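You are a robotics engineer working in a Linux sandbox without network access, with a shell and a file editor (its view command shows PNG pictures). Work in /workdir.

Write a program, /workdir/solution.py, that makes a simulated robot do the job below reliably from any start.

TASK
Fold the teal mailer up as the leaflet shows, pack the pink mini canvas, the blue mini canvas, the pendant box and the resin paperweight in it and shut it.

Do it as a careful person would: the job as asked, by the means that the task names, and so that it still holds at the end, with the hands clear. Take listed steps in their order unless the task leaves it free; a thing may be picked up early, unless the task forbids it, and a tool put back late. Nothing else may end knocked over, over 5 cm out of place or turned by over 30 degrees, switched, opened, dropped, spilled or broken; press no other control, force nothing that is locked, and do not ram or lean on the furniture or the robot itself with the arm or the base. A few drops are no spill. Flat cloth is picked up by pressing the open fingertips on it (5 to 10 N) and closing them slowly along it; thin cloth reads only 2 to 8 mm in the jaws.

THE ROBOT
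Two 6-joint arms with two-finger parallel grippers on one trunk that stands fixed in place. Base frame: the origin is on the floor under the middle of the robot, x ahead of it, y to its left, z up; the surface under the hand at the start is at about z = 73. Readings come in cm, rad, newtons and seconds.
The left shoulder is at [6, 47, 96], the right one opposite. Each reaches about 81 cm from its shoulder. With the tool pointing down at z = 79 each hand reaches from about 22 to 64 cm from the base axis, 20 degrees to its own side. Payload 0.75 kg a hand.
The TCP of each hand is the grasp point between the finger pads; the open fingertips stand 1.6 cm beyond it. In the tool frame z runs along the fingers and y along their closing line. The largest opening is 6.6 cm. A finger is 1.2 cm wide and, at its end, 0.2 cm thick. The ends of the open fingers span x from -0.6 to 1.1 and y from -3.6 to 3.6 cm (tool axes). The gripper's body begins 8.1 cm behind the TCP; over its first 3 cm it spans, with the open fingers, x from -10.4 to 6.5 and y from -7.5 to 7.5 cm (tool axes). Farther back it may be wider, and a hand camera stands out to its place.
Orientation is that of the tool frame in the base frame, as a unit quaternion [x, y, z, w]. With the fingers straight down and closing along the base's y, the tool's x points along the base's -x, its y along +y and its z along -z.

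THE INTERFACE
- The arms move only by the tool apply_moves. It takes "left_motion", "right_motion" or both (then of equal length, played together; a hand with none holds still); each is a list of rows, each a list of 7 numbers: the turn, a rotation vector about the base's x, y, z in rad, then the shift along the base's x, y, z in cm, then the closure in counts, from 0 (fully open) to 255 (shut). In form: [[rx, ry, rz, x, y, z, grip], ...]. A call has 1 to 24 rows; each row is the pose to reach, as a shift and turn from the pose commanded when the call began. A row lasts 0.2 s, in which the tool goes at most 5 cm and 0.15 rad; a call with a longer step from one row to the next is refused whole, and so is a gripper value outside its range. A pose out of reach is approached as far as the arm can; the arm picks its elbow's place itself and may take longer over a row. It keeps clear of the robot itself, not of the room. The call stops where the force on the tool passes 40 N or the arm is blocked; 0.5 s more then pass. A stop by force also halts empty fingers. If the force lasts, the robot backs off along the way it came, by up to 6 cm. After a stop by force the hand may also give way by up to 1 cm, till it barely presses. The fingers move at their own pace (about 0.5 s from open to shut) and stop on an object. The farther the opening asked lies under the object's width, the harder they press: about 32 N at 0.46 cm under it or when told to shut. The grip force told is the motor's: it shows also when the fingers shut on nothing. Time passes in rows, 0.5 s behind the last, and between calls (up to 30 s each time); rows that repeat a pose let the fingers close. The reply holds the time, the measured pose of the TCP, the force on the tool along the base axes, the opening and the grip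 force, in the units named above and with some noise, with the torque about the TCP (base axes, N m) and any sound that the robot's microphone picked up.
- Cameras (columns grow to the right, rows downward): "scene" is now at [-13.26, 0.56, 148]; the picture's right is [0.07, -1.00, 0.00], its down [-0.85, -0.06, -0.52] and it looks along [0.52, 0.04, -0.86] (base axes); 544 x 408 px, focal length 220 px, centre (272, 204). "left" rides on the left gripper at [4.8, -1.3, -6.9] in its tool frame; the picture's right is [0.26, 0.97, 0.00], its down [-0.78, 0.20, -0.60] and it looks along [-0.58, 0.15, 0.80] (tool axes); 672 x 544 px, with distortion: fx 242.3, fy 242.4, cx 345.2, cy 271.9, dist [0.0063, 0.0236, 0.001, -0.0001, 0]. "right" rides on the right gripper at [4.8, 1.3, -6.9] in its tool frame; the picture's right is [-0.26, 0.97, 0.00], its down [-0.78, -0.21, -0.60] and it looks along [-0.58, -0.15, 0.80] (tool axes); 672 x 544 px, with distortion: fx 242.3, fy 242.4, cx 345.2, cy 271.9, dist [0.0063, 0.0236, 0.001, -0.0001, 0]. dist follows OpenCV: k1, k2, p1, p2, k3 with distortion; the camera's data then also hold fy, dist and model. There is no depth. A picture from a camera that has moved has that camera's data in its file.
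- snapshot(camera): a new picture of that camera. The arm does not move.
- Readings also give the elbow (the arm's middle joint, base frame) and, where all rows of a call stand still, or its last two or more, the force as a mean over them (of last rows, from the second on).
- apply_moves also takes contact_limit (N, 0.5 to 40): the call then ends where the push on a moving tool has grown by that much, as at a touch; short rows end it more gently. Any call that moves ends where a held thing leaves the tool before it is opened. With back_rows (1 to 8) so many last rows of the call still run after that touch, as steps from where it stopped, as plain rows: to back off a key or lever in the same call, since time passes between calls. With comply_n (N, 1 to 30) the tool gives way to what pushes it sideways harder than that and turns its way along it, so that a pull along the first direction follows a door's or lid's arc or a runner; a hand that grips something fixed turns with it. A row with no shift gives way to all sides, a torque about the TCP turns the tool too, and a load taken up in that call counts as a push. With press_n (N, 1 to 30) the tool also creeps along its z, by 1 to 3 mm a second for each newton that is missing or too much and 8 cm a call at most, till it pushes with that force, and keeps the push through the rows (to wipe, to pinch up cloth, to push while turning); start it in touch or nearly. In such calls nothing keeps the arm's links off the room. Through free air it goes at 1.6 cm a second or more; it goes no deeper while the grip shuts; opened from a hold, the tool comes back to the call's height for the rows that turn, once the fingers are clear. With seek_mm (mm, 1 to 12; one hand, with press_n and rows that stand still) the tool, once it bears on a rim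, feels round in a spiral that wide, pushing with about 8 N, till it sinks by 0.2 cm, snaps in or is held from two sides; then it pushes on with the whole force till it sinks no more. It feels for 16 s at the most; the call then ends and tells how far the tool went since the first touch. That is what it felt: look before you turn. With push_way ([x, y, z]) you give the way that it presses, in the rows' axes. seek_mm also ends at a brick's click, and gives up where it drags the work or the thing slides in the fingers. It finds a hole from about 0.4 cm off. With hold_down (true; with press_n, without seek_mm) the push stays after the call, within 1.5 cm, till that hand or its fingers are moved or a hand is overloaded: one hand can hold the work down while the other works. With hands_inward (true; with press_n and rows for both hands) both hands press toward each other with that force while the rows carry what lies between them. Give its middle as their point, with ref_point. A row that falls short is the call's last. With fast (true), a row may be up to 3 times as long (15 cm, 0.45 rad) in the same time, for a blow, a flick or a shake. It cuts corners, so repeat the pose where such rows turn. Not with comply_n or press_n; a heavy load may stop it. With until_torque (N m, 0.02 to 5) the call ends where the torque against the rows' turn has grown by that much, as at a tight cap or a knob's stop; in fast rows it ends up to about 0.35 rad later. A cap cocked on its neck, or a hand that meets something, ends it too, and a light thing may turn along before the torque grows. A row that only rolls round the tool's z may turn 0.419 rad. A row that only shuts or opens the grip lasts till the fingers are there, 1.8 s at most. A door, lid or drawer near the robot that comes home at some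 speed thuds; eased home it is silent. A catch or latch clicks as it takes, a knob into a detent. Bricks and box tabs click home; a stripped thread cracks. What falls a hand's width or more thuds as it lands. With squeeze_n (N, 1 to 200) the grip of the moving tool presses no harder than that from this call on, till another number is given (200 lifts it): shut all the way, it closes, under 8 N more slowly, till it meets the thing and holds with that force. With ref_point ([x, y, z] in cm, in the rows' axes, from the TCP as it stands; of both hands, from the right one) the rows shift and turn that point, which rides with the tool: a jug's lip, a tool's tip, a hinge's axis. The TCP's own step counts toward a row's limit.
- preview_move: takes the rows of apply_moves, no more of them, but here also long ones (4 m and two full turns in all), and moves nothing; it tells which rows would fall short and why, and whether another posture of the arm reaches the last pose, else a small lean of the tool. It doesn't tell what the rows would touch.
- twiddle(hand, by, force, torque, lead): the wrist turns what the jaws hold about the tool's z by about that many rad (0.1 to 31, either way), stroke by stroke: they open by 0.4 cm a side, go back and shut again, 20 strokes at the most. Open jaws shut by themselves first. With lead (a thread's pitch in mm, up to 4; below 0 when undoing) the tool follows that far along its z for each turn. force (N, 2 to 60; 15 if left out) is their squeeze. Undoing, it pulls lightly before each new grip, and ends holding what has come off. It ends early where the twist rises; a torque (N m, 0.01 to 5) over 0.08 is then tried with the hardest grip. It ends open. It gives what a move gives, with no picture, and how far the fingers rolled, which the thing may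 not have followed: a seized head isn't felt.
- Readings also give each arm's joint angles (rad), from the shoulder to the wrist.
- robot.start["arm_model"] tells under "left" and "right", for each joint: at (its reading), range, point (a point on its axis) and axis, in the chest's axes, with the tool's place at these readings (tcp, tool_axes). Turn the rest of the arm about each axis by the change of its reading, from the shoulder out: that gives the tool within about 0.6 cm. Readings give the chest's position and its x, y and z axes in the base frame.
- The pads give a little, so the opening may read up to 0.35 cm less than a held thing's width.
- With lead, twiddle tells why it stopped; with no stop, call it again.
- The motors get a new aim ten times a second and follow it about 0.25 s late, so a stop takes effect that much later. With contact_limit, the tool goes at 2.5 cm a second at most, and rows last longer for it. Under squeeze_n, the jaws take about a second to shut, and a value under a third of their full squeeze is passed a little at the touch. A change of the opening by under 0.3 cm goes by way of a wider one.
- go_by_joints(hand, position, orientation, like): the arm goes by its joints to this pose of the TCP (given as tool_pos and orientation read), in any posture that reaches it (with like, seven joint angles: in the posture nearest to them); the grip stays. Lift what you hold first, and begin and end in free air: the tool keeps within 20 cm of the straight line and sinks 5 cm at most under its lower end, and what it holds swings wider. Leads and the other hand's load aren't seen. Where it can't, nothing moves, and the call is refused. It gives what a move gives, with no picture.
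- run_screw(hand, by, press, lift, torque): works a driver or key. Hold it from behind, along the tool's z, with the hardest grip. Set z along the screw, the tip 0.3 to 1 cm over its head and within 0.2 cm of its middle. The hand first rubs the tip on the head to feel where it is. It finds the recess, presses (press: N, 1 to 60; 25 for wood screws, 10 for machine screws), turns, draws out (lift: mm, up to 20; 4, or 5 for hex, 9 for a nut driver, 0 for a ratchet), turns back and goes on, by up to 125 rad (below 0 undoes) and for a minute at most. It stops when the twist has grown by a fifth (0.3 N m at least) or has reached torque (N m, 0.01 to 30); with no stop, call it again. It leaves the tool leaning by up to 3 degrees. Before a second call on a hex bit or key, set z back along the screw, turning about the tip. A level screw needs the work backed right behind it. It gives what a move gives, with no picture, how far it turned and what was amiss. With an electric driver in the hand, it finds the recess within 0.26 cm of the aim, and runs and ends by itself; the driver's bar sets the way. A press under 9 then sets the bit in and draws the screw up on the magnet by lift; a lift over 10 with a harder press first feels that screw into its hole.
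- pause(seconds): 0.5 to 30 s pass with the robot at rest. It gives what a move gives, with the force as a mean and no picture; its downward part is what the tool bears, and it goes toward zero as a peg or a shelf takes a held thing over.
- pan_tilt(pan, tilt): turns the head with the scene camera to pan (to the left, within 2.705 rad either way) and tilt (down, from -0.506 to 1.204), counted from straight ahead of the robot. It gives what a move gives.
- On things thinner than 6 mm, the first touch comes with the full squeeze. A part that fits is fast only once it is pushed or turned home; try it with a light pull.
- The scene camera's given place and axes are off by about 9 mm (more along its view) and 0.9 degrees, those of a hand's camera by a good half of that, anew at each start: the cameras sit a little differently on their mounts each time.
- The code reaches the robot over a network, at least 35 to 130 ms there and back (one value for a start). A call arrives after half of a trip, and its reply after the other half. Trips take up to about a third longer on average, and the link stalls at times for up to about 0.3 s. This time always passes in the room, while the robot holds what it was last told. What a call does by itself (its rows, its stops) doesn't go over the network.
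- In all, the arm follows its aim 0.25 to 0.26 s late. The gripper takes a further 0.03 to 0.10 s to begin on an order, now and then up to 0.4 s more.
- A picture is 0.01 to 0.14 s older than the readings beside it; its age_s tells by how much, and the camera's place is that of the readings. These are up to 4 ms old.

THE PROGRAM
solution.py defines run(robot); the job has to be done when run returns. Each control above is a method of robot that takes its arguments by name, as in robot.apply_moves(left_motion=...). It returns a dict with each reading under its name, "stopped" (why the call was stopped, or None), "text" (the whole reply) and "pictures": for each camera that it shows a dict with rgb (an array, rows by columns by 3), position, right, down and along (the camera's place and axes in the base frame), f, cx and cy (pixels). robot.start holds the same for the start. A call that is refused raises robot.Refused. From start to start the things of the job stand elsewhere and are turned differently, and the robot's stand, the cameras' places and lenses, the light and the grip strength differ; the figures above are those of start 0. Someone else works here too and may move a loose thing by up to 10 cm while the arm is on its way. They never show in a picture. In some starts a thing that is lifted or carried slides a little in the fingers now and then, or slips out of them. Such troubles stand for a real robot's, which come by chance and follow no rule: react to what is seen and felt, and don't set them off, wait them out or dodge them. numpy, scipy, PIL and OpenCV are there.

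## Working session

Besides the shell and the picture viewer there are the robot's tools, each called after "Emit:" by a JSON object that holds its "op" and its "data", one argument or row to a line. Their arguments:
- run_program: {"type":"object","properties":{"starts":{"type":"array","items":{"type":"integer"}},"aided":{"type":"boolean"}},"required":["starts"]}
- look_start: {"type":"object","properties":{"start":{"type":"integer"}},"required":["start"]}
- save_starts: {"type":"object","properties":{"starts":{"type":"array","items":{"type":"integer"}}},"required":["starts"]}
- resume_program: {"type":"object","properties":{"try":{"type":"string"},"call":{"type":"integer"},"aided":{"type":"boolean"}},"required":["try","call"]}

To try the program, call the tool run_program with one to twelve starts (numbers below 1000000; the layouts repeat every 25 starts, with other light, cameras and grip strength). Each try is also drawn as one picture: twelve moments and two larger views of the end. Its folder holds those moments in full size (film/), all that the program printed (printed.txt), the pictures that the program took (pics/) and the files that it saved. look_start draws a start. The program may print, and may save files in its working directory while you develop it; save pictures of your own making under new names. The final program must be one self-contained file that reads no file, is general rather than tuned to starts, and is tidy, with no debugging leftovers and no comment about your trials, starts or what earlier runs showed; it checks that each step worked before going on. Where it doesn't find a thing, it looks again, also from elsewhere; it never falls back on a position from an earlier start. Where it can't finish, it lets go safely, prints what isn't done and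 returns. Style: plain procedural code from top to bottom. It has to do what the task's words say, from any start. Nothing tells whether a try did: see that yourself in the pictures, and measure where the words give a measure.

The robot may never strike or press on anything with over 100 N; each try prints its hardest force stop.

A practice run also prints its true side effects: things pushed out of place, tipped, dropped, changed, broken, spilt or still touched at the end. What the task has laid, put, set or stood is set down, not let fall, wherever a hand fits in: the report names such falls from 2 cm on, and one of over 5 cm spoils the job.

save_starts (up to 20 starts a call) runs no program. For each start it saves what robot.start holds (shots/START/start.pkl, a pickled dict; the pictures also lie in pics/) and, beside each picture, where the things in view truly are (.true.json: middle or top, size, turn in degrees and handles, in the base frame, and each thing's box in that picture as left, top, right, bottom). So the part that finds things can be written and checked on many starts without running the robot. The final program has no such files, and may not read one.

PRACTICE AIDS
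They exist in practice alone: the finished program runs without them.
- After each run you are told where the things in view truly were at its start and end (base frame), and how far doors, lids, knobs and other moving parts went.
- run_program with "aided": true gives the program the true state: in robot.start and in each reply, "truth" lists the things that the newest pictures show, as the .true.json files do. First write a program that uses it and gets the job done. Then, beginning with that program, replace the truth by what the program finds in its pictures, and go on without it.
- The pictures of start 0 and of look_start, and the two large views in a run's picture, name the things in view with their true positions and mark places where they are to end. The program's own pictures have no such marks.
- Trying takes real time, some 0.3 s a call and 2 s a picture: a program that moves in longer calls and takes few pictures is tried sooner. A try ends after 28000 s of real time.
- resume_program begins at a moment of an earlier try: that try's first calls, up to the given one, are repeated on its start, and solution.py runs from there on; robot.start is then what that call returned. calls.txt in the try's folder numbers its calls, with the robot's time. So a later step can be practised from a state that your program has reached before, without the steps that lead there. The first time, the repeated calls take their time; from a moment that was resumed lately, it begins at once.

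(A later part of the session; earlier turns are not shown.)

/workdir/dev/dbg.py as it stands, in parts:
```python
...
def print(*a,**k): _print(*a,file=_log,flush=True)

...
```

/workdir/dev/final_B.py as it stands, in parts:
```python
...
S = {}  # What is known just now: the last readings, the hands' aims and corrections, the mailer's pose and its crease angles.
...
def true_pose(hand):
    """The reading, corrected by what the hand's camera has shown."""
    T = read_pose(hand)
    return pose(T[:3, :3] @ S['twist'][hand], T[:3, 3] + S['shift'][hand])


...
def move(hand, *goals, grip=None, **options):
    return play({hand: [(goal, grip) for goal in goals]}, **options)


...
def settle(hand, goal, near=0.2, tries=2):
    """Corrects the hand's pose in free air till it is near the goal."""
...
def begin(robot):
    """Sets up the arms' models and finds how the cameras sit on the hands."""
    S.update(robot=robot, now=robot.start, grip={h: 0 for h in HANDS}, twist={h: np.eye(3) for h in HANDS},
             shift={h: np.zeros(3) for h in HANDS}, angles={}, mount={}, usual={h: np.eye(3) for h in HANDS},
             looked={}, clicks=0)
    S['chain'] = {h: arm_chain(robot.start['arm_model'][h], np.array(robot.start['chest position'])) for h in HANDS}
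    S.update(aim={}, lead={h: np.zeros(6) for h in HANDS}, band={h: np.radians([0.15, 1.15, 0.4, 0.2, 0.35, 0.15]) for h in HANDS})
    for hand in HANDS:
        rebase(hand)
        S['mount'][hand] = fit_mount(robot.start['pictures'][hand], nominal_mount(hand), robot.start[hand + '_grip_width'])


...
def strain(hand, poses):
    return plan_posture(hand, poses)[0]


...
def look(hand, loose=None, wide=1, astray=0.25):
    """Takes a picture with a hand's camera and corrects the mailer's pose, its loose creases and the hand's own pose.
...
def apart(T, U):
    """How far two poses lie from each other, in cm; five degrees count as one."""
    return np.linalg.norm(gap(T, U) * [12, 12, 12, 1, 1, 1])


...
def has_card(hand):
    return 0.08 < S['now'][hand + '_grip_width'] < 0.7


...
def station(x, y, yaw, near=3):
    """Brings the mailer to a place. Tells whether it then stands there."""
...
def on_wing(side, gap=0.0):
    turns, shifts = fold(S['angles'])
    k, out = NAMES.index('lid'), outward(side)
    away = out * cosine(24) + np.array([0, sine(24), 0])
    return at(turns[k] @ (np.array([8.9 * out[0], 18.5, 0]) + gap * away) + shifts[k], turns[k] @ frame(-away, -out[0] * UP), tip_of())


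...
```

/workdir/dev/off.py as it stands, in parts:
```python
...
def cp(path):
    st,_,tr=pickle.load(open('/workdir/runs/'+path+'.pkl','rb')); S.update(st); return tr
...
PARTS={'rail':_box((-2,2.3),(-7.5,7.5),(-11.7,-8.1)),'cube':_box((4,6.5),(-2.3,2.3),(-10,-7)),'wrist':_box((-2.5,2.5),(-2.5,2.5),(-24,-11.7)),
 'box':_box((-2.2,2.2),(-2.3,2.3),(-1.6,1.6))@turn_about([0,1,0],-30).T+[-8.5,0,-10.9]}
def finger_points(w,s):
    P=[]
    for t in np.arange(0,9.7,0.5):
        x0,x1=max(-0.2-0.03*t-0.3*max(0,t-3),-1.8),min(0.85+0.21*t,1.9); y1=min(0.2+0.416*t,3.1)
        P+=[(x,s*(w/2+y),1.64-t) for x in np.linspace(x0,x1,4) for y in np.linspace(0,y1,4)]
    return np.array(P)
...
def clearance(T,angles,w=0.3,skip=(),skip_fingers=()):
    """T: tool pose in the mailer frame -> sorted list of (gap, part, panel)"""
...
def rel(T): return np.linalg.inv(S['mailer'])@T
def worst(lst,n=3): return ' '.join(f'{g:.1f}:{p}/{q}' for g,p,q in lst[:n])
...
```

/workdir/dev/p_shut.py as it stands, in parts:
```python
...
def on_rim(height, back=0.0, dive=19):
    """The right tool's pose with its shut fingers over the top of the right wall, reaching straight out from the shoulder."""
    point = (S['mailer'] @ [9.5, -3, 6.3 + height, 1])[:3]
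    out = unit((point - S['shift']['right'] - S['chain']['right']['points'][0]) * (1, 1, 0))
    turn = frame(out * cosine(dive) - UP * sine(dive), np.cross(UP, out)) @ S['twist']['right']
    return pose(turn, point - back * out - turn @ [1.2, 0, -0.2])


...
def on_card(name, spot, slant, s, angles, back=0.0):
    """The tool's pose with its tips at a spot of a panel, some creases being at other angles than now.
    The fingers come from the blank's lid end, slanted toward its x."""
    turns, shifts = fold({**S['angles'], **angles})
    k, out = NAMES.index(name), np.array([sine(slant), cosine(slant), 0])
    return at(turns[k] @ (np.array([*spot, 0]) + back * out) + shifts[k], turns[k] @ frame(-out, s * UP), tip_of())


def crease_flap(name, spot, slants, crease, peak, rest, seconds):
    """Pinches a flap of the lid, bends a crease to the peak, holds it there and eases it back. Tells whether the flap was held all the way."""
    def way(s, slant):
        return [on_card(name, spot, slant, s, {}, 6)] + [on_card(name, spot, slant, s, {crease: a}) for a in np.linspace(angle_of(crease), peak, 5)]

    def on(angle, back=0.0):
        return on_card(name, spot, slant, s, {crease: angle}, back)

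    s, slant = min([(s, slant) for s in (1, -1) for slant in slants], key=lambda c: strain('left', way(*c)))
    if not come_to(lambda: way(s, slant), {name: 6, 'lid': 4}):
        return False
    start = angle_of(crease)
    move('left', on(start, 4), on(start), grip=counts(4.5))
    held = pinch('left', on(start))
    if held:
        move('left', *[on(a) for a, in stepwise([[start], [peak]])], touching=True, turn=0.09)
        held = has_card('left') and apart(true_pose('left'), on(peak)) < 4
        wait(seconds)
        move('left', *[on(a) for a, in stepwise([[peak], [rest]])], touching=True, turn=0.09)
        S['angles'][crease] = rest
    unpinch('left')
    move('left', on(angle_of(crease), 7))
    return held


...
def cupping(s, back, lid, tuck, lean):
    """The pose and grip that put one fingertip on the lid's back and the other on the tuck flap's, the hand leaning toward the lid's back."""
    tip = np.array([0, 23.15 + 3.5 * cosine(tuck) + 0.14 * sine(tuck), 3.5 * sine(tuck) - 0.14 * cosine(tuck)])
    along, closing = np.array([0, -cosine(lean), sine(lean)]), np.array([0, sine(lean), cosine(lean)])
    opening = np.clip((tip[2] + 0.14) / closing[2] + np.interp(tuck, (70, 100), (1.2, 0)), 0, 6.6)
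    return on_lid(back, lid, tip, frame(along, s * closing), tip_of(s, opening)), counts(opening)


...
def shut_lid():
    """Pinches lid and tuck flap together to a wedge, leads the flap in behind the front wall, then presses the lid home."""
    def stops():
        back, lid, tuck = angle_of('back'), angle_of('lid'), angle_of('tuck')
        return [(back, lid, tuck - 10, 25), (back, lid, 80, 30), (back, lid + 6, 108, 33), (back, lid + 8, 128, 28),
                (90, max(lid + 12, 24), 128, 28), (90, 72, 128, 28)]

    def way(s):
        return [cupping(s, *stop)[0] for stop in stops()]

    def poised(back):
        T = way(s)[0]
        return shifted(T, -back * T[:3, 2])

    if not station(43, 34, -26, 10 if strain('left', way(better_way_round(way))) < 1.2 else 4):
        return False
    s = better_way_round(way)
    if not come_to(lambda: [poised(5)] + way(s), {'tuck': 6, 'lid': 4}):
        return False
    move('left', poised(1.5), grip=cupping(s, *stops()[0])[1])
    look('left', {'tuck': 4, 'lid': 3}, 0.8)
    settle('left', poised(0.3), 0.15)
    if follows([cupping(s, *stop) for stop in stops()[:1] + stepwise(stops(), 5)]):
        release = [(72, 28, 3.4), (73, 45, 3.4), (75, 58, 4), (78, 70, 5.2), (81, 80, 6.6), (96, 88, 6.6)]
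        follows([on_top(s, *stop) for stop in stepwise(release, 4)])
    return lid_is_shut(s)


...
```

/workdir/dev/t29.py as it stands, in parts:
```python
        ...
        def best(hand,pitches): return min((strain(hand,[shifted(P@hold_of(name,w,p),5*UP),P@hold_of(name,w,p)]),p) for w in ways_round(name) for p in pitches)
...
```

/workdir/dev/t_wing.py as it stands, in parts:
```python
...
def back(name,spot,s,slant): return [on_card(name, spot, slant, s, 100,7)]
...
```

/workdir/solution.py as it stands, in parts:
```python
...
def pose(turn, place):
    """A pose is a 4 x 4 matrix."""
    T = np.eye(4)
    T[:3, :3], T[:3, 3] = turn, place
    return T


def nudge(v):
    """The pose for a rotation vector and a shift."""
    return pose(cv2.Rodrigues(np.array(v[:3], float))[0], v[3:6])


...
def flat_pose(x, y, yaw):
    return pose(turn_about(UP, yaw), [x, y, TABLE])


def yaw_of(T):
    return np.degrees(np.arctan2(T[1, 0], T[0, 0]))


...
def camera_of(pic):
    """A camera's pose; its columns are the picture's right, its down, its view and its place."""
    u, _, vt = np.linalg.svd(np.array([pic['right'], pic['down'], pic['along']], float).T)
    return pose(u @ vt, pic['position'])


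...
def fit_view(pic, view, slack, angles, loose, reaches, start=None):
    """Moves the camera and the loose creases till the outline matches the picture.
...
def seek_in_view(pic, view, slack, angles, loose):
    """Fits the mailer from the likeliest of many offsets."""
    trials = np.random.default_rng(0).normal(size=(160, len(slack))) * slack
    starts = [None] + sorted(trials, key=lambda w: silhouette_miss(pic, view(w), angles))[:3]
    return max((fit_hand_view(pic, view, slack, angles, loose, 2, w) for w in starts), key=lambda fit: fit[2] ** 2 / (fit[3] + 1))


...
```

```bash
cd /workdir; sed -n '/^def camera_of/,/^def finger_edges/p' solution.py; cat runs/092_start203/pics/704_left.json | head -c 700; ls runs/092_start203/pics | head
```

```text
def camera_of(pic):
    """A camera's pose; its columns are the picture's right, its down, its view and its place."""
    u, _, vt = np.linalg.svd(np.array([pic['right'], pic['down'], pic['along']], float).T)
    return pose(u @ vt, pic['position'])


def distort(pic, x, y):
    k1, k2, p1, p2, k3 = pic.get('dist', (0, 0, 0, 0, 0))
    r = np.minimum(x * x + y * y, 6.0)
    g = 1 + r * (k1 + r * (k2 + r * k3))
    return x * g + 2 * p1 * x * y + p2 * (r + 2 * x * x), y * g + p1 * (r + 2 * y * y) + 2 * p2 * x * y


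def project(pic, cam, points):
    c = (np.asarray(points, float) - cam[:3, 3]) @ cam[:3, :3]
    z = np.maximum(c[..., 2], 1e-2)
    x, y = distort(pic, c[..., 0] / z, c[..., 1] / z)
    return np.stack([pic['f'] * x + pic['cx'], pic.get('fy', pic['f']) * y + pic['cy']], -1)


def rays_of(pic, cam, pixels):
    x0, y0 = (pixels[:, 0] - pic['cx']) / pic['f'], (pixels[:, 1] - pic['cy']) / pic.get('fy', pic['f'])
    x0, y0 = np.clip(x0, -2.2, 2.2), np.clip(y0, -2.2, 2.2)
    x, y = x0, y0
    for _ in range(12):
        xd, yd = distort(pic, x, y)
        x, y = x + 0.55 * (x0 - xd), y + 0.55 * (y0 - yd)
    return np.c_[x, y, np.ones_like(x)] @ cam[:3, :3].T


def sample(image, pixels):
    pixels = np.clip(pixels, -1e4, 1e4).astype(np.float32)
    return cv2.remap(image, pixels[..., 0], pixels[..., 1], cv2.INTER_LINEAR, borderMode=cv2.BORDER_REPLICATE)


def in_picture(pic, pixels, margin):
    h, w = pic['rgb'].shape[:2]
    return (pixels[..., 0] > margin) & (pixels[..., 0] < w - 1 - margin) & (pixels[..., 1] > margin) & (pixels[..., 1] < h - 1 - margin)


def channels(pic):
    """Adds to a picture how teal and how bright each pixel is, with the table's colour taken as white."""
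    if 'teal' not in pic:
        rgb = cv2.GaussianBlur(pic['rgb'].astype(np.float32), (0, 0), 0.7)
        flat = rgb[::4, ::4].reshape(-1, 3)
        pale = flat[flat.min(1) > 0.6 * flat.max(1)]
        pale = pale[pale.sum(1) >= np.percentile(pale.sum(1), 75)] if len(pale) > 50 else flat
        lowest = flat.min(1) * (flat.max(1) < 245)
        cast_of_light = np.median(flat[lowest >= np.percentile(lowest, 96)], 0) + 1
        pic['white'] = rgb / np.maximum(cast_of_light * np.median(pale, 0).mean() / cast_of_light.mean(), 60).astype(np.float32)
        pic['teal'] = (pic['white'][..., 1] + pic['white'][..., 2]) / 2 - pic['white'][..., 0]
        pic['light'], pic['bright'] = pic['white'].mean(2), pic['white'].max(2)
        pic['is_teal'] = (pic['teal'] > 0.05) & (pic['teal'] > 0.35 * pic['light'])
    return pic


# ---------------------------------------------------------------- fitting the mailer to a picture
def rim_points(shape, eye, rim):
    """Points on the panels' edges, on the face that the eye sees, and the edges' directions."""
    k = rim[:, 0].astype(int)
    turns, shifts = shape[0][k], shape[1][k]
    face = np.sign(np.einsum('ij,ij->i', eye - shifts, turns[:, :, 2]))
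    points = np.einsum('ijk,ik->ij', turns, np.c_[rim[:, 1:3], face * CARD / 2]) + shifts
    return points, np.einsum('ijk,ik->ij', turns[:, :, :2], rim[:, 3:5]), face


def outline_in(pic, cam, angles):
    """The edge points that lie on the mailer's outline in this picture, clear of the dark fingers, with their pixels and outward normals."""
    shape = fold(angles)
    points, along, face = rim_points(shape, cam[:3, 3], RIM)
    uv = project(pic, cam, points)
    step = project(pic, cam, points + 0.05 * along) - uv
    scale = np.linalg.norm(step, axis=1) + 1e-9
    normal = np.c_[-step[:, 1], step[:, 0]] / scale[:, None] * (face * RIM[:, 5])[:, None]
    keep = in_picture(pic, uv, 6) & ((points - cam[:3, 3]) @ cam[:3, 2] > 1) & (scale > 0.03)
    for off, want in ((-1.5, RIM[:, 0]), (2.0, -1), (4.0, -1)):
        keep &= cast(shape, cam[:3, 3], rays_of(pic, cam, uv + off * normal)) == want
    keep &= sample(pic['bright'], np.array([uv + off * normal for off in (3, 6, 10)])).max(0) > 0.3
    return RIM[keep], uv[keep], normal[keep]


def find_edges(pic, uv, normal, reach):
    """Along each normal, the nearest step from teal to something pale. Gives its offset and whether there is one."""
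    offs = np.arange(-reach - 7, reach + 8.0)
    line = uv[:, None] + offs[None, :, None] * normal[:, None]
    teal, light = sample(pic['teal'], line), sample(pic['light'], line)
    inside = sample(pic['is_teal'].astype(np.float32), line) > 0.5
    drop = np.zeros_like(teal)
    drop[:, 1:-1] = teal[:, :-2] - teal[:, 2:]
    mid = np.arange(7, len(offs) - 7)
    pale = np.max([light[:, mid + i] - np.maximum(teal[:, mid + i], 0) for i in (2, 4, 7)], 0)
    good = ((drop[:, mid] >= drop[:, mid - 1]) & (drop[:, mid] > drop[:, mid + 1]) & (drop[:, mid] > 0.2 * teal[:, mid - 3])
            & inside[:, mid - 3] & (teal[:, mid + 3] < 0.45 * teal[:, mid - 3]) & (pale > 0.33) & in_picture(pic, line[:, mid], 3))
    best = mid[np.argmin(np.where(good, np.abs(offs[mid]), 1e3), 1)]
    rows = np.arange(len(uv))
    a, b, c = (drop[rows, best + i] for i in (-1, 0, 1))
    return offs[best] + np.clip(0.5 * (a - c) / np.minimum(a - 2 * b + c, -1e-6), -0.5, 0.5), good.any(1)


def fit_view(pic, view, slack, angles, loose, reaches, start=None):
    """Moves the camera and the loose creases till the outline matches the picture.
    view: offsets -> the camera in the mailer frame; slack: the doubts of these offsets; loose: crease -> doubt in degrees.
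    Gives the offsets, the angles and how many outline points matched, of how many."""
    channels(pic)
    free, n = list(loose), len(slack)
    doubt = np.r_[slack, [loose[name] for name in free]]

    def state(v):
        w = v * doubt
        return view(w[:n]), {**angles, **{name: angles.get(name, 0.0) + d for name, d in zip(free, w[n:])}}

    v, matched, total = np.zeros(len(doubt)), 0, 0
    if start is not None:
        v[:n] = start / doubt[:n]
    for reach in reaches:
        rim, uv, normal = outline_in(pic, *state(v))
        total = len(rim)
        off, found = find_edges(pic, uv, normal, reach) if total >= 8 else (None, [])
        if np.sum(found) < 8:
            return np.zeros(n), angles, 0, total
        rim, goal, normal = rim[found], (uv + off[:, None] * normal)[found], normal[found]

        def miss(u):
            c, a = state(u)
            return np.sum((project(pic, c, rim_points(fold(a), c[:3, 3], rim)[0]) - goal) * normal, 1)

        for _ in range(3):
            e = miss(v)
            J = np.array([(miss(v + 1e-3 * d) - e) / 1e-3 for d in np.eye(len(v))]).T
            width = max(0.7, reach / 4)
            w = 0.3 / width ** 2 / (1 + (e / width) ** 2)
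            v = v - np.linalg.solve(J.T @ (J * w[:, None]) + np.eye(len(v)), J.T @ (w * e) + v)
        matched = int(np.sum(np.abs(miss(v)) < 1.3))
    return (v * doubt)[:n], state(v)[1], matched, total


# ---------------------------------------------------------------- finding the mailer
def silhouette_miss(pic, cam, angles):
    """How many of a grid of pixels gainsay this shape of the mailer."""
    if 'grid' not in channels(pic):
        h, w = pic['teal'].shape
        step = 2 if w < 600 else 6
        v, u = np.mgrid[2:h:step, 2:w:step].reshape(2, -1)
        pale = (pic['light'] > 0.4) & ~pic['is_teal']
        pic['grid'] = rays_of(pic, np.eye(4), np.c_[u, v].astype(float)), pic['is_teal'][v, u], pale[v, u]
    rays, teal, pale = pic['grid']
    hit = cast(fold(angles), cam[:3, 3], rays @ cam[:3, :3].T) >= 0
    return int(np.sum(hit & pale) + np.sum(~hit & teal))


def search_mailer(pic, angles, yaws):
    """For each yaw, the place at which the mailer covers most teal in a picture of the head's camera; the likeliest first."""
    cam, points = camera_of(channels(pic)), surface(angles)
    score = cv2.GaussianBlur(pic['is_teal'] - 1.0 * ((pic['light'] > 0.4) & ~pic['is_teal']), (0, 0), 1.2).astype(np.float32)
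    places = np.array([(x, y, TABLE) for x in np.arange(20, 64, 1.5) for y in np.arange(-14, 60, 1.5)])
    found = []
    for yaw in yaws:
        total = sample(score, project(pic, cam, places[:, None] + points @ turn_about(UP, yaw).T)).mean(1)
        found.append(flat_pose(*places[total.argmax(), :2], yaw))
    return sorted(found, key=lambda T: silhouette_miss(pic, np.linalg.inv(T) @ cam, angles))


def level(T):
    return flat_pose(T[0, 3], T[1, 3], yaw_of(T))


def mailer_in_scene(pic, angles, yaws):
    """The mailer's pose in a picture of the head's camera, or None."""
    fits = []
    for T in search_mailer(pic, angles, yaws)[:5]:
        cam = np.linalg.inv(T) @ camera_of(pic)
        w, _, matched, total = fit_view(pic, lambda w: nudge(w) @ cam, [0.004, 0.004, 0.1, 2, 2, 0.6], angles, {}, (6, 4, 3, 3))
        fits.append((matched, total, level(T @ np.linalg.inv(nudge(w)))))
    matched, total, T = max(fits, key=lambda f: f[0])
    return T if matched > 0.3 * total and matched > 40 else None


def fit_hand_view(pic, view, slack, angles, loose, wide, start=None):
    """Fits the mailer to a hand camera's picture, and tries other angles for the loose creases."""
    reaches = (40, 28, 18, 12, 8, 5, 3, 3) if wide > 1 else (20, 12, 8, 5, 3, 3)
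    near = {name: min(doubt, 8) for name, doubt in loose.items()}
    best = fit_view(pic, view, slack, angles, near, reaches, start)
    tried = {**dict.fromkeys(loose, 0.0), **best[1]}
    for name, doubt in loose.items():
        if doubt > 8:
            options = [a for a in angles.get(name, 0.0) + np.arange(-doubt, doubt + 1, 6.0) if a > -6] + [tried[name]]
            tried[name] = min(options, key=lambda a: silhouette_miss(pic, view(best[0]), {**tried, name: a}))
    if any(tried[name] != best[1].get(name) for name in loose):
        other = fit_view(pic, view, slack, tried, near, reaches[-5:], best[0])
        best = min(best, other, key=lambda f: silhouette_miss(pic, view(f[0]), f[1]))
    return best


def seek_in_view(pic, view, slack, angles, loose):
    """Fits the mailer from the likeliest of many offsets."""
    trials = np.random.default_rng(0).normal(size=(160, len(slack))) * slack
    starts = [None] + sorted(trials, key=lambda w: silhouette_miss(pic, view(w), angles))[:3]
    return max((fit_hand_view(pic, view, slack, angles, loose, 2, w) for w in starts), key=lambda fit: fit[2] ** 2 / (fit[3] + 1))


# ---------------------------------------------------------------- where the hand camera sits on the hand
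# Two straight edges of a shut finger in the tool frame (a point at the tip, and the slopes dx/dz and dy/dz) and the tip's own edge.
FINGER = [0.844, 0.195, 1.64, -0.208, -0.416, -0.127, -0.007, 0.35, -0.095]


def finger_edges(opening):
{"position": [36.48, 16.3, 91.31], "right": [-0.8958, 0.3992, -0.1954], "down": [-0.1671, 0.105, 0.9803], "along": [0.4119, 0.9108, -0.0272], "f": 242.3, "cx": 345.2, "cy": 271.9, "fy": 242.4, "dist": [0.0063, 0.0236, 0.001, -0.0001, 0], "model": "radial", "age_s": 0.036}000_left.json
000_left.png
000_right.json
000_right.png
000_scene.json
000_scene.png
005_scene.json
005_scene.png
008_left.json
008_left.png
```

```bash
cd /workdir; cat > /tmp/wing.py <<'E'
import json,sys,glob
exec(open('/workdir/solution.py').read())
from PIL import Image
np.set_printoptions(precision=1,suppress=True)
def load(p):
    d=json.load(open(p[:-4]+'.json')); d['rgb']=np.asarray(Image.open(p).convert('RGB')); return d
A=dict(back=91,front=86,bearL=90,bearR=90,fearL=90,fearR=90,innerL=90,innerR=90,outerL=90,outerR=90,topL=90,topR=90,lid=14,tuck=60,wingL=85,wingR=85)
def fit(p,guesses):
    pic=load(p); cam=camera_of(pic); best=None
    for g in guesses:
        M=flat_pose(*g)
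        def view(w): return np.linalg.inv(M@nudge([0,0,*w[:3],0]))@pose(cam[:3,:3]@cv2.Rodrigues(w[3:6])[0],cam[:3,3]+w[6:])
        sl=np.array([0.1,2,2,.06,.06,.06,.5,.5,.6])
        f=seek_in_view(pic,view,sl,A,{'lid':6})
        w,a,m,t=fit_view(pic,view,sl,f[1],{'lid':6,'tuck':8,'wingL':8,'wingR':8},(8,5,3,3,3),f[0])
        if best is None or m>best[2]: best=(w,a,m,t,M@nudge([0,0,*w[:3],0]))
    w,a,m,t,M=best
    print(p[-28:],m,t,M[:2,3],round(yaw_of(M)),{k:round(a[k],1) for k in('lid','tuck','wingL','wingR')},flush=True)
if __name__=='__main__':
    for r,n,g in (('203','704',[(42,29,-33)]),('203','724',[(38,23,-37)]),('203','750',[(40,27,-33)]),('203','766',[(37,21,-37)]),('209','662',[(42,29,-33)]),('209','682',[(39,24,-35)])):
        fit(f'/workdir/runs/092_start{r}/pics/{n}_left.png',g)
    for p in sorted(glob.glob('/workdir/runs/091_start74/pics/*_left.png'))[-10:]: print(p)
E
timeout 200 python3 /tmp/wing.py
```

```text
2_start203/pics/704_left.png 100 129 [42.6 32. ] -33 {'lid': np.float64(11.1), 'tuck': np.float64(61.5), 'wingL': np.float64(83.0), 'wingR': np.float64(81.6)}
2_start203/pics/724_left.png 116 134 [39.1 25.6] -37 {'lid': np.float64(12.3), 'tuck': np.float64(63.9), 'wingL': np.float64(82.9), 'wingR': np.float64(81.2)}
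2_start203/pics/750_left.png 107 129 [39.6 27.3] -32 {'lid': np.float64(14.1), 'tuck': np.float64(66.7), 'wingL': np.float64(82.2), 'wingR': np.float64(81.3)}
2_start203/pics/766_left.png 105 133 [36.2 20.3] -35 {'lid': np.float64(13.4), 'tuck': np.float64(67.1), 'wingL': np.float64(83.6), 'wingR': np.float64(81.0)}
2_start209/pics/662_left.png 111 119 [41.8 28.7] -34 {'lid': np.float64(12.1), 'tuck': np.float64(59.5), 'wingL': np.float64(79.6), 'wingR': np.float64(83.8)}
2_start209/pics/682_left.png 102 118 [38.4 22.7] -35 {'lid': np.float64(13.1), 'tuck': np.float64(62.1), 'wingL': np.float64(80.2), 'wingR': np.float64(83.5)}
/workdir/runs/091_start74/pics/753_left.png
/workdir/runs/091_start74/pics/756_left.png
/workdir/runs/091_start74/pics/766_left.png
/workdir/runs/091_start74/pics/767_left.png
/workdir/runs/091_start74/pics/769_left.png
/workdir/runs/091_start74/pics/771_left.png
/workdir/runs/091_start74/pics/780_left.png
/workdir/runs/091_start74/pics/782_left.png
/workdir/runs/091_start74/pics/785_left.png
/workdir/runs/091_start74/pics/797_left.png
```

```bash
cd /workdir; cat > /tmp/wing2.py <<'E'
exec(open('/tmp/wing.py').read().split("if __name__")[0])
fit('/workdir/runs/091_start74/pics/766_left.png',[(41.1,26.8,-41)])
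fit('/workdir/runs/091_start74/pics/767_left.png',[(41.1,26.8,-41)])
E
timeout 100 python3 /tmp/wing2.py; for s in 203 209 205 200; do echo == $s; awk '$4=="pause"{ if ($2-p>22) printf "%s(%.0f) ", $1,$2} {p=$2}' runs/092_start$s/calls.txt; echo; done; sed -n '/^def on_wing/,/^def pitched/p' solution.py;  sed -n '/^def carry_way/,/^def fold_front/p' solution.py; sed -n '/^def take_flap/,/^def carry_way/p' solution.py; grep -n "GENTLY" solution.py
```

```text
91_start74/pics/766_left.png 95 103 [40.4 28. ] -40 {'lid': np.float64(12.6), 'tuck': np.float64(62.9), 'wingL': np.float64(82.4), 'wingR': np.float64(84.0)}
91_start74/pics/767_left.png 94 103 [40.5 28. ] -40 {'lid': np.float64(12.7), 'tuck': np.float64(62.8), 'wingL': np.float64(82.4), 'wingR': np.float64(84.0)}
== 203
105(191) 176(320) 221(449) 249(521) 388(848) 437(964) 
== 209
135(238) 197(356) 241(486) 256(539) 391(852) 427(946) 
== 205
137(241) 195(353) 228(466) 242(517) 369(813) 409(907) 
== 200
153(268) 211(381) 256(509) 271(562) 406(865) 443(957) 
def on_wing(side, gap=0.0):
    turns, shifts = fold(S['angles'])
    k, out = NAMES.index('lid'), outward(side)
    away = out * cosine(24) + np.array([0, sine(24), 0])
    return at(turns[k] @ (np.array([8.9 * out[0], 18.5, 0]) + gap * away) + shifts[k], turns[k] @ frame(-away, -out[0] * UP), tip_of())


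def hold_lid(side):
    """Pinches the lid with the right hand, across a wing's crease. Tells whether the hand holds it."""
    if not travel('right', on_wing(side, 9), TABLE + 14, grip=0, then=[on_wing(side)]):
        return False
    settle('right', on_wing(side, 9))
    if not look('right', {'back': 1, 'lid': 1}, 0.1, 1.5):
        return False
    move('right', on_wing(side, 7), on_wing(side))
    S['held'] = np.linalg.inv(S['mailer']) @ on_wing(side), angle_of('back'), S['mailer']
    return pinch('right', on_wing(side))


def lean_lid(to):
    """Turns the held lid about the back wall's crease."""
    grasp, start, M = S['held']
    turn = turn_about([1, 0, 0], to - start)
    crease = np.array([0, 5.9, CARD / 2])
    S['angles']['back'] = min(to, 87)
    move('right', shifted(M @ pose(turn, crease - turn @ crease) @ grasp, -0.4 * UP), touching=True, turn=0.06)


def leave_lid():
    unpinch('right', 6.6)
    T = aim_of('right')
    move('right', shifted(T, -9 * T[:3, 2]), shifted(T, -14 * T[:3, 2] + 5 * UP))


def pitched(out, lean, pitch):
def carry_way(goal, by):
    """The mailer's poses on its way to a goal, turning by so many degrees. It swings out to turn, away from the things on the table."""
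    if angle_of('back') < 40:
        a, b = middle_of(S['mailer']), middle_of(goal)
        b[2] = a[2] + by
        return ride([a, *([(*HUB, a[2]), (*HUB, b[2])] if abs(by) > 40 else []), b])
    start = np.array([*S['mailer'][:2, 3], yaw_of(S['mailer'])])
    end = np.array([*goal[:2, 3], start[2] + by])
    count = int(max(np.linalg.norm((end - start)[:2]) / 2.5, abs(by) / 6)) + 1
    swing_out = np.array([0, max(0, 31 - (start[1] + end[1]) / 2) * min(1, abs(by) / 90), 0])
    return [flat_pose(*(start + (end - start) * f + swing_out * sine(180 * f))) for f in np.linspace(0, 1, count + 1)[1:]]


def carried(s, goal, by):
    """The hand's poses that slide the mailer to a goal, turning it by about so many degrees."""
    grasp = np.linalg.inv(S['mailer']) @ on_flap(FRONT, s, max(angle_of('front'), 80))
    return [M @ grasp for M in carry_way(goal, by + wrap(yaw_of(goal) - yaw_of(S['mailer']) - by))]


def slide(s, goal, by):
    """Slides the mailer by the held front wall."""
    grasp = np.linalg.inv(S['mailer']) @ on_flap(FRONT, s, max(angle_of('front'), 80))
    move('left', *carried(s, goal, by), touching=True)
    S['mailer'] = level(true_pose('left') @ np.linalg.inv(grasp))
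    S['angles']['front'] = max(angle_of('front'), 80)


def leave_front(s):
    """Lets go of the front wall. While the side walls do not hold it yet, it is first stood upright."""
    if angle_of('outerR') < 80:
        bend(FRONT, 'front', s, 94)
    leave_flap(FRONT, 'front', s, 87)
    S['angles']['front'] = 84 if angle_of('outerR') < 80 else 87


def carry(goal):
    """Slides the mailer toward a goal: all the way, or half of it if the arm cannot turn it so far in one go."""
    def cost(choice):
        way = carried(*choice)
        return strain('left', [on_flap(FRONT, choice[0], 84, 8.5)] + way[::3] + way[-1:]) + abs(choice[2]) / 400

    by = wrap(yaw_of(goal) - yaw_of(S['mailer']))
    turns = [by] + [by - 360 * np.sign(by)] * int(abs(by) > 150)
    choice = min([(s, goal, turn) for s in (1, -1) for turn in turns], key=cost)
    if cost(choice) > 1.8 and abs(by) > 60:
        choice = min([(s, flat_pose(42, 36, yaw_of(S['mailer']) + turn / 2), turn / 2) for s in (1, -1) for turn in turns], key=cost)
    if take_flap(FRONT, 'front', choice[0], lambda: carried(*choice)[::3]):
        slide(*choice)
        leave_front(choice[0])
        see_mailer()


def station(x, y, yaw, near=3):
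    """Brings the mailer to a place. Tells whether it then stands there."""
    for tries in range(5):
        if apart(S['mailer'], flat_pose(x, y, yaw)) < near + 0.5 * tries:
            return True
        carry(flat_pose(x, y, yaw))
    return False


# ---------------------------------------------------------------- the front and back walls and their ears
BACK_STATION = (48, 45, 87)


def fold_front():
def take_flap(hinge, name, s, then=list):
    """Pinches a raised flap; then gives the poses that are to follow. Tells whether the hand holds it."""
    def on(radius):
        return on_flap(hinge, s, max(angle_of(name), 50), radius)

    if not come_to(lambda: [on(8.5), on(2.9), *then()], {name: 5}, counts(4.5)):
        return False
    move('left', on(7), on(2.9))
    if pinch('left', on(2.9)):
        S['angles'][name] = max(angle_of(name), 50)
        return True
    unpinch('left', 6.6)
    move('left', on(9))
    see_mailer({name: 30})
    return False


def bend(hinge, name, s, to):
    """Turns the held flap about its crease. Tells whether the hand still has it."""
    way = [on_flap(hinge, s, a) for a, in stepwise([[angle_of(name)], [to]])]
    S['angles'][name] = to
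    move('left', *way, touching=True, turn=0.09)
    return has_card('left') and apart(true_pose('left'), way[-1]) < 2.5


def leave_flap(hinge, name, s, rest):
    """Eases the held flap back to where it will rest, and lets go."""
    bend(hinge, name, s, rest)
    unpinch('left', 4.5)
    move('left', on_flap(hinge, s, rest, 9))


# ---------------------------------------------------------------- carrying the mailer by its front wall
def carry_way(goal, by):
1668:GENTLY = {'touching': True, 'step': 1.2, 'turn': 0.07}
1778:        if play({'left': way}, **GENTLY):
```

```bash
cd /workdir; cat > /tmp/wing3.py <<'E'
exec(open('/tmp/wing.py').read().split("if __name__")[0])
import pickle,re,os
def refit(pic,cam,ang,name):
    out=[]
    for a0 in (80,88):
        w,a,m,t=fit_view(pic,lambda w:nudge(w)@cam,[.03,.03,.03,.6,.6,.6],{**ang,name:a0},{name:8,'lid':4,'tuck':8,'back':2},(8,5,3,3,3))
        out.append(round(float(a[name]),1))
    return out,m,t
for run in sorted(glob.glob('/workdir/runs/091_*')):
    L=open(run+'/log.txt').read().split('\n')
    for i,l in enumerate(L):
        m=re.match(r'## \d+ fold_wing_(\w) -> True',l)
        if m:
            k=[re.search(r'look(\d+) l',x) for x in L[i-6:i] if re.search(r'look(\d+) l',x)][-1]
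            d=pickle.load(open(f'{run}/look{int(k.group(1)):03d}.pkl','rb')); name='wing'+m.group(1)
            print(run[-2:],name,'true',d['truth'].get(name),'fit',round(d['angles'][name],1),refit(d['pic'],d['cam'],d['angles'],name),flush=True)
E
timeout 250 python3 /tmp/wing3.py; ls runs/092_start203/pics | grep left | tr '\n' ' ' | cut -c500-1300
```

```text
51 wingR true 87.3 fit 83.1 ([82.3, 82.5], 202, 250)
51 wingL true 85.6 fit 85.0 ([80.0, 88.0], 125, 156)
55 wingR true 85.9 fit 87.3 ([84.6, 84.8], 193, 255)
55 wingL true 84.7 fit 85.1 ([80.8, 86.8], 145, 193)
57 wingR true 86.3 fit 83.1 ([82.5, 82.7], 227, 258)
57 wingL true 86.3 fit 86.1 ([86.1, 86.6], 182, 247)
58 wingR true 85.5 fit 83.3 ([83.3, 83.3], 225, 250)
58 wingL true 86.5 fit 85.0 ([85.4, 85.6], 155, 196)
59 wingR true 85.0 fit 84.0 ([82.0, 82.3], 167, 232)
59 wingL true 86.4 fit 85.7 ([86.0, 86.3], 142, 214)
60 wingR true 85.1 fit 83.5 ([82.8, 83.0], 170, 224)
60 wingL true 86.3 fit 86.3 ([86.5, 86.7], 149, 207)
62 wingR true 84.9 fit 82.8 ([81.6, 81.9], 204, 254)
62 wingL true 85.8 fit 84.6 ([79.7, 83.5], 139, 217)
63 wingR true 84.8 fit 83.5 ([83.3, 83.5], 186, 234)
63 wingL true 86.4 fit 86.1 ([86.2, 86.4], 205, 253)
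64 wingR true 86.9 fit 83.2 ([82.2, 82.3], 199, 255)
64 wingL true 84.8 fit 85.0 ([80.0, 88.0], 175, 224)
70 wingR true 85.4 fit 81.8 ([81.3, 81.4], 219, 252)
70 wingL true 85.9 fit 85.0 ([80.0, 88.0], 151, 187)
74 wingR true 84.1 fit 84.1 ([83.1, 83.2], 135, 164)
74 wingL true 83.6 fit 84.9 ([83.1, 83.9], 198, 250)
 144_left.png 154_left.json 154_left.png 157_left.json 157_left.png 178_left.json 178_left.png 180_left.json 180_left.png 191_left.json 191_left.png 193_left.json 193_left.png 211_left.json 211_left.png 213_left.json 213_left.png 222_left.json 222_left.png 224_left.json 224_left.png 238_left.json 238_left.png 240_left.json 240_left.png 254_left.json 254_left.png 256_left.json 256_left.png 266_left.json 266_left.png 269_left.json 269_left.png 283_left.json 283_left.png 285_left.json 285_left.png 304_left.json 304_left.png 306_left.json 306_left.png 316_left.json 316_left.png 338_left.json 338_left.png 340_left.json 340_left.png 349_left.json 349_left.png 351_left.json 351_left.png 357_left.json 357_left.png 360_left.json 360_left.png 371_left.json 371_left.png 389_left.json 389_left.png 392_
```

```bash
cd /workdir; grep -h -E "TEXT|REFUSED" runs/091_*/log.txt | cut -c1-200 | sed -E 's/TEXT [0-9]+//' | sort | uniq -c | sort -rn | head -8; cat > /tmp/cl.py <<'E'
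exec(open('/workdir/dev/off.py').read())
from scipy.spatial import cKDTree
ALL=np.vstack(list(PARTS.values())+[finger_points(0.3,1),finger_points(0.3,-1)])
def pts(T): return ALL@T[:3,:3].T+T[:3,3]
for run in ('091_start74','091_start59'):
  for side,spot,slant,peak,st in (('R',(11.4,18.6),56,150,(39,27,97)),('L',(-11.4,18.6),-60,153,(43,25,-88))):
    cp(f'{run}/cp_fold_wing_{side}0'); S['mailer']=flat_pose(*st); name='wing'+side
    TR_=on_wing('L') if side=='R' else on_rim(0)
    def way(s,p): return [on_card(name,spot,slant,s,{},6)]+[on_card(name,spot,slant,s,{name:a}) for a in np.linspace(0,p,5)]
    s=min((1,-1),key=lambda s:strain('left',way(s,peak)))
    for p in (peak,peak+3,peak+6,peak+9):
        T=way(s,p)[-1]
        print(run[-2:],side,s,p,'strain',round(strain('left',way(s,p)),2),'hands',round(cKDTree(pts(TR_)).query(pts(T))[0].min(),1),worst(clearance(rel(T),{**S['angles'],name:min(p,144)},skip_fingers=(name,)),4))
E
timeout 200 python3 /tmp/cl.py; cat dev/mk.sh; grep -n "crease_flap\|range(4)" dev/p_shut.py dev/p_main.py
```

```text
      1   REFUSED 531 go_by_joints it found no way there; nothing moved
      1   REFUSED 498 go_by_joints it found no way there; nothing moved
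      1     ['left hand out of reach, approached as far as the arm can: row 6 (row 6: joint 5 at its end (1 is at the shoulder); short by 1.4 cm and 0.052 rad)']
      1     ['left hand out of reach, approached as far as the arm can: row 2 (row 2: joint 5 at its end (1 is at the shoulder); short by 1.3 cm and 0.035 rad)']
      1     ['left hand out of reach, approached as far as the arm can: row 2 (row 2: joint 5 at its end (1 is at the shoulder); short by 1.2 cm and 0.035 rad)']
      1     ['left hand out of reach, approached as far as the arm can: row 1 (row 1: joint 5 at its end (1 is at the shoulder); short by 2.5 cm and 0.052 rad)']
      1     ['left hand out of reach, approached as far as the arm can: row 1 (row 1: joint 5 at its end (1 is at the shoulder); short by 2.2 cm and 0.035 rad)']
      1     ['left hand out of reach, approached as far as the arm can: row 1 (row 1: joint 5 at its end (1 is at the shoulder); short by 1.0 cm and 0.017 rad)']
74 R -1 150 strain 0.1 hands 4.4 0.0:rail/lid 0.0:rail/tuck 0.8:f-/lid 0.8:f-/tuck
74 R -1 153 strain 0.1 hands 4.4 0.0:rail/lid 0.0:rail/tuck 0.4:f-/lid 0.4:f-/tuck
74 R -1 156 strain 0.1 hands 4.4 0.0:f-/tuck 0.0:rail/lid 0.0:rail/tuck 0.1:f-/lid
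74 R -1 159 strain 0.1 hands 3.4 0.0:f-/lid 0.0:f-/tuck 0.0:rail/lid 0.0:rail/tuck
74 L -1 153 strain 0.4 hands 3.6 0.0:rail/lid 0.0:rail/tuck 0.5:f-/tuck 0.6:f-/lid
74 L -1 156 strain 0.4 hands 3.5 0.0:rail/lid 0.0:rail/tuck 0.1:f-/tuck 0.2:f-/lid
74 L -1 159 strain 0.39 hands 3.5 0.0:f-/lid 0.0:f-/tuck 0.0:rail/lid 0.0:rail/tuck
74 L -1 162 strain 0.42 hands 3.7 0.0:f-/lid 0.0:f-/tuck 0.0:rail/lid 0.0:rail/tuck
59 R -1 150 strain 0.14 hands 4.4 0.0:rail/lid 0.0:rail/tuck 0.8:f-/lid 0.8:f-/tuck
59 R -1 153 strain 0.14 hands 4.4 0.0:rail/lid 0.0:rail/tuck 0.4:f-/lid 0.4:f-/tuck
59 R -1 156 strain 0.14 hands 4.4 0.0:f-/tuck 0.0:rail/lid 0.0:rail/tuck 0.1:f-/lid
59 R -1 159 strain 0.14 hands 3.4 0.0:f-/lid 0.0:f-/tuck 0.0:rail/lid 0.0:rail/tuck
59 L -1 153 strain 0.35 hands 2.7 0.0:rail/lid 0.0:rail/tuck 0.5:f-/tuck 0.6:f-/lid
59 L -1 156 strain 0.36 hands 2.7 0.0:rail/lid 0.0:rail/tuck 0.1:f-/tuck 0.2:f-/lid
59 L -1 159 strain 0.36 hands 2.7 0.0:f-/lid 0.0:f-/tuck 0.0:rail/lid 0.0:rail/tuck
59 L -1 162 strain 0.37 hands 2.7 0.0:f-/lid 0.0:f-/tuck 0.0:rail/lid 0.0:rail/tuck
#!/bin/bash
# mk.sh [X.py] : debug build;  mk.sh final : tidy build
cd /workdir/dev
python3 - "$@" <<'P'
import sys,re
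parts='p_head p_model p_see p_finger p_arm p_move p_look p_ops p_side p_item p_pack p_shut p_main'.split()
s='\n\n\n'.join(open(p+'.py').read().strip('\n') for p in parts)+'\n'
if sys.argv[1:]!=['final']:
    k="    if matched < max(18, 0.4 * total)"; assert s.count(k)==1
    s=s.replace(k,"    S['fit'] = pic, view(w), angles, matched, total, w\n"+k)
    for f in ['dbg.py']+sys.argv[1:]: s+=open(f).read()
open('../solution.py','w').write(s)
P
python3 -m py_compile ../solution.py; date
dev/p_shut.py:41:def crease_flap(name, spot, slants, crease, peak, rest, seconds):
dev/p_shut.py:73:        done = hold_lid('L') and crease_flap(name, (11.4, 18.6), [56], name, 150, 100, 24)
dev/p_shut.py:76:        done = pin_down() and crease_flap(name, (-11.4, 18.6), [-60], name, 153, 100, 24)
dev/p_shut.py:86:    done = station(43, 33, -28) and crease_flap('tuck', (0, 25.7), [0, 15, -15], 'tuck', 112, 56, 0.5)
dev/p_shut.py:113:    for _ in range(4):
dev/p_shut.py:193:        crease_flap('tuck', (-6.3, 25.2), [-60, -75], 'lid', -15, 5, 2)
dev/p_main.py:37:        while steps and any(steps[0][1](*steps[0][2:]) for _ in range(4)):
```

```bash
cd /workdir/dev; mkdir -p old92; cp p_*.py old92/; python3 - <<'E'
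s=open('p_shut.py').read()
def rep(a,b):
    global s
    assert s.count(a)==1,a
    s=s.replace(a,b)
rep('''def crease_flap(name, spot, slants, crease, peak, rest, seconds):
    """Pinches a flap of the lid, bends a crease to the peak, holds it there and eases it back. Tells whether the flap was held all the way."""''',
'''def crease_flap(name, spot, slants, crease, peak, rest, seconds, spare=0):
    """Pinches a flap of the lid, bends a crease to the peak, holds it there and eases it back.
    While the hand meets little resistance, it goes on by up to the spare degrees. Tells whether the flap was held all the way."""''')
rep('''        held = has_card('left') and apart(true_pose('left'), on(peak)) < 4
''','''        while spare > 0 and apart(true_pose('left'), on(peak)) < 1.5:
            peak, spare = peak + 3, spare - 3
            move('left', on(peak), touching=True, turn=0.09)
        held = has_card('left') and apart(true_pose('left'), on(peak)) < 4
''')
rep("name, 150, 100, 24)","name, 150, 100, 24, 9)")
rep("name, 153, 100, 24)","name, 153, 100, 24, 6)")
rep('''    """Pinches lid and tuck flap together to a wedge, leads the flap in behind the front wall, then presses the lid home."""
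''','''    """Pinches lid and tuck flap together to a wedge, leads the flap in behind the front wall, then presses the lid home.
    Each second time it pinches them tighter, so as to bear down harder on wings that rub on the side walls."""
''')
rep('''(back, lid + 8, 128, 28),
                (90, max(lid + 12, 24), 128, 28), (90, 72, 128, 28)]''','''(back, lid + 8, 128, 28),
                (90, max(lid + 12, 24), wedge, 28), (90, 72, wedge, 28)]''')
rep('''    if not station(43, 34, -26, 10 if''','''    wedge = 138 if S['wedges'] % 2 else 128
    if not station(43, 34, -26, 10 if''')
rep('''    settle('left', poised(0.3), 0.15)
''','''    settle('left', poised(0.3), 0.15)
    S['wedges'] += 1
''')
open('p_shut.py','w').write(s)
import glob
for f in glob.glob('p_*.py'):
    t=open(f).read(); u=t.replace("looked={}, clicks=0)","looked={}, clicks=0, wedges=0)")
    if f=='p_main.py': u=u.replace("for _ in range(4)):","for _ in range(6)):")
    if u!=t: open(f,'w').write(u); print(f)
E
./mk.sh final; diff final_B.py ../solution.py; cat > /tmp/cl2.py <<'E'
exec(open('/workdir/dev/off.py').read())
cp('091_start74/cp_shut_lid0'); S['mailer']=flat_pose(43,34,-26)
for tk in (128,138):
  for lid in (24,48,72):
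    T,g=cupping(-1,90,lid,tk,28); w=6.6*(1-g/255)
    print(tk,lid,round(w,2),worst(clearance(rel(T),{**S['angles'],'back':90,'lid':lid,'tuck':tk},w,skip_fingers=('lid','tuck')),3))
E
python3 /tmp/cl2.py; timeout 60 python3 -u mock.py 3 2>&1 | tail -5; cmp ../solution.py <(cat ../solution.py); grep -c "Spy\|checkpoint" ../solution.py
```

```text
p_main.py
p_move.py
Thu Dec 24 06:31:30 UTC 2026
627c627
<              looked={}, clicks=0)
---
>              looked={}, clicks=0, wedges=0)
1705,1706c1705,1707
< def crease_flap(name, spot, slants, crease, peak, rest, seconds):
<     """Pinches a flap of the lid, bends a crease to the peak, holds it there and eases it back. Tells whether the flap was held all the way."""
---
> def crease_flap(name, spot, slants, crease, peak, rest, seconds, spare=0):
>     """Pinches a flap of the lid, bends a crease to the peak, holds it there and eases it back.
>     While the hand meets little resistance, it goes on by up to the spare degrees. Tells whether the flap was held all the way."""
1720a1722,1724
>         while spare > 0 and apart(true_pose('left'), on(peak)) < 1.5:
>             peak, spare = peak + 3, spare - 3
>             move('left', on(peak), touching=True, turn=0.09)
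1737c1741
<         done = hold_lid('L') and crease_flap(name, (11.4, 18.6), [56], name, 150, 100, 24)
---
>         done = hold_lid('L') and crease_flap(name, (11.4, 18.6), [56], name, 150, 100, 24, 9)
1740c1744
<         done = pin_down() and crease_flap(name, (-11.4, 18.6), [-60], name, 153, 100, 24)
---
>         done = pin_down() and crease_flap(name, (-11.4, 18.6), [-60], name, 153, 100, 24, 6)
1817c1821,1822
<     """Pinches lid and tuck flap together to a wedge, leads the flap in behind the front wall, then presses the lid home."""
---
>     """Pinches lid and tuck flap together to a wedge, leads the flap in behind the front wall, then presses the lid home.
>     Each second time it pinches them tighter, so as to bear down harder on wings that rub on the side walls."""
1821c1826
<                 (90, max(lid + 12, 24), 128, 28), (90, 72, 128, 28)]
---
>                 (90, max(lid + 12, 24), wedge, 28), (90, 72, wedge, 28)]
1829a1835
>     wedge = 138 if S['wedges'] % 2 else 128
1837a1844
>     S['wedges'] += 1
1896c1903
<         while steps and any(steps[0][1](*steps[0][2:]) for _ in range(4)):
---
>         while steps and any(steps[0][1](*steps[0][2:]) for _ in range(6)):
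128 24 3.39 2.7:rail/front 4.1:box/fearR 4.4:f-/front
128 48 3.39 2.3:box/front 2.3:cube/front 2.3:f-/front
128 72 3.39 0.9:f-/front 2.3:cube/front 2.3:f+/front
138 24 2.92 2.9:rail/front 4.3:box/fearR 4.9:f-/front
138 48 2.92 2.3:box/front 2.3:cube/front 2.3:f-/front
138 72 2.92 1.4:f-/front 2.3:cube/front 2.3:f+/front
The mailer is folded, packed and shut.
3 t 1097 calls 634 pics 111 swings 4 bad []
0
```

```bash
cd /workdir; cp solution.py dev/final_C.py
```

```text
(no output)
```

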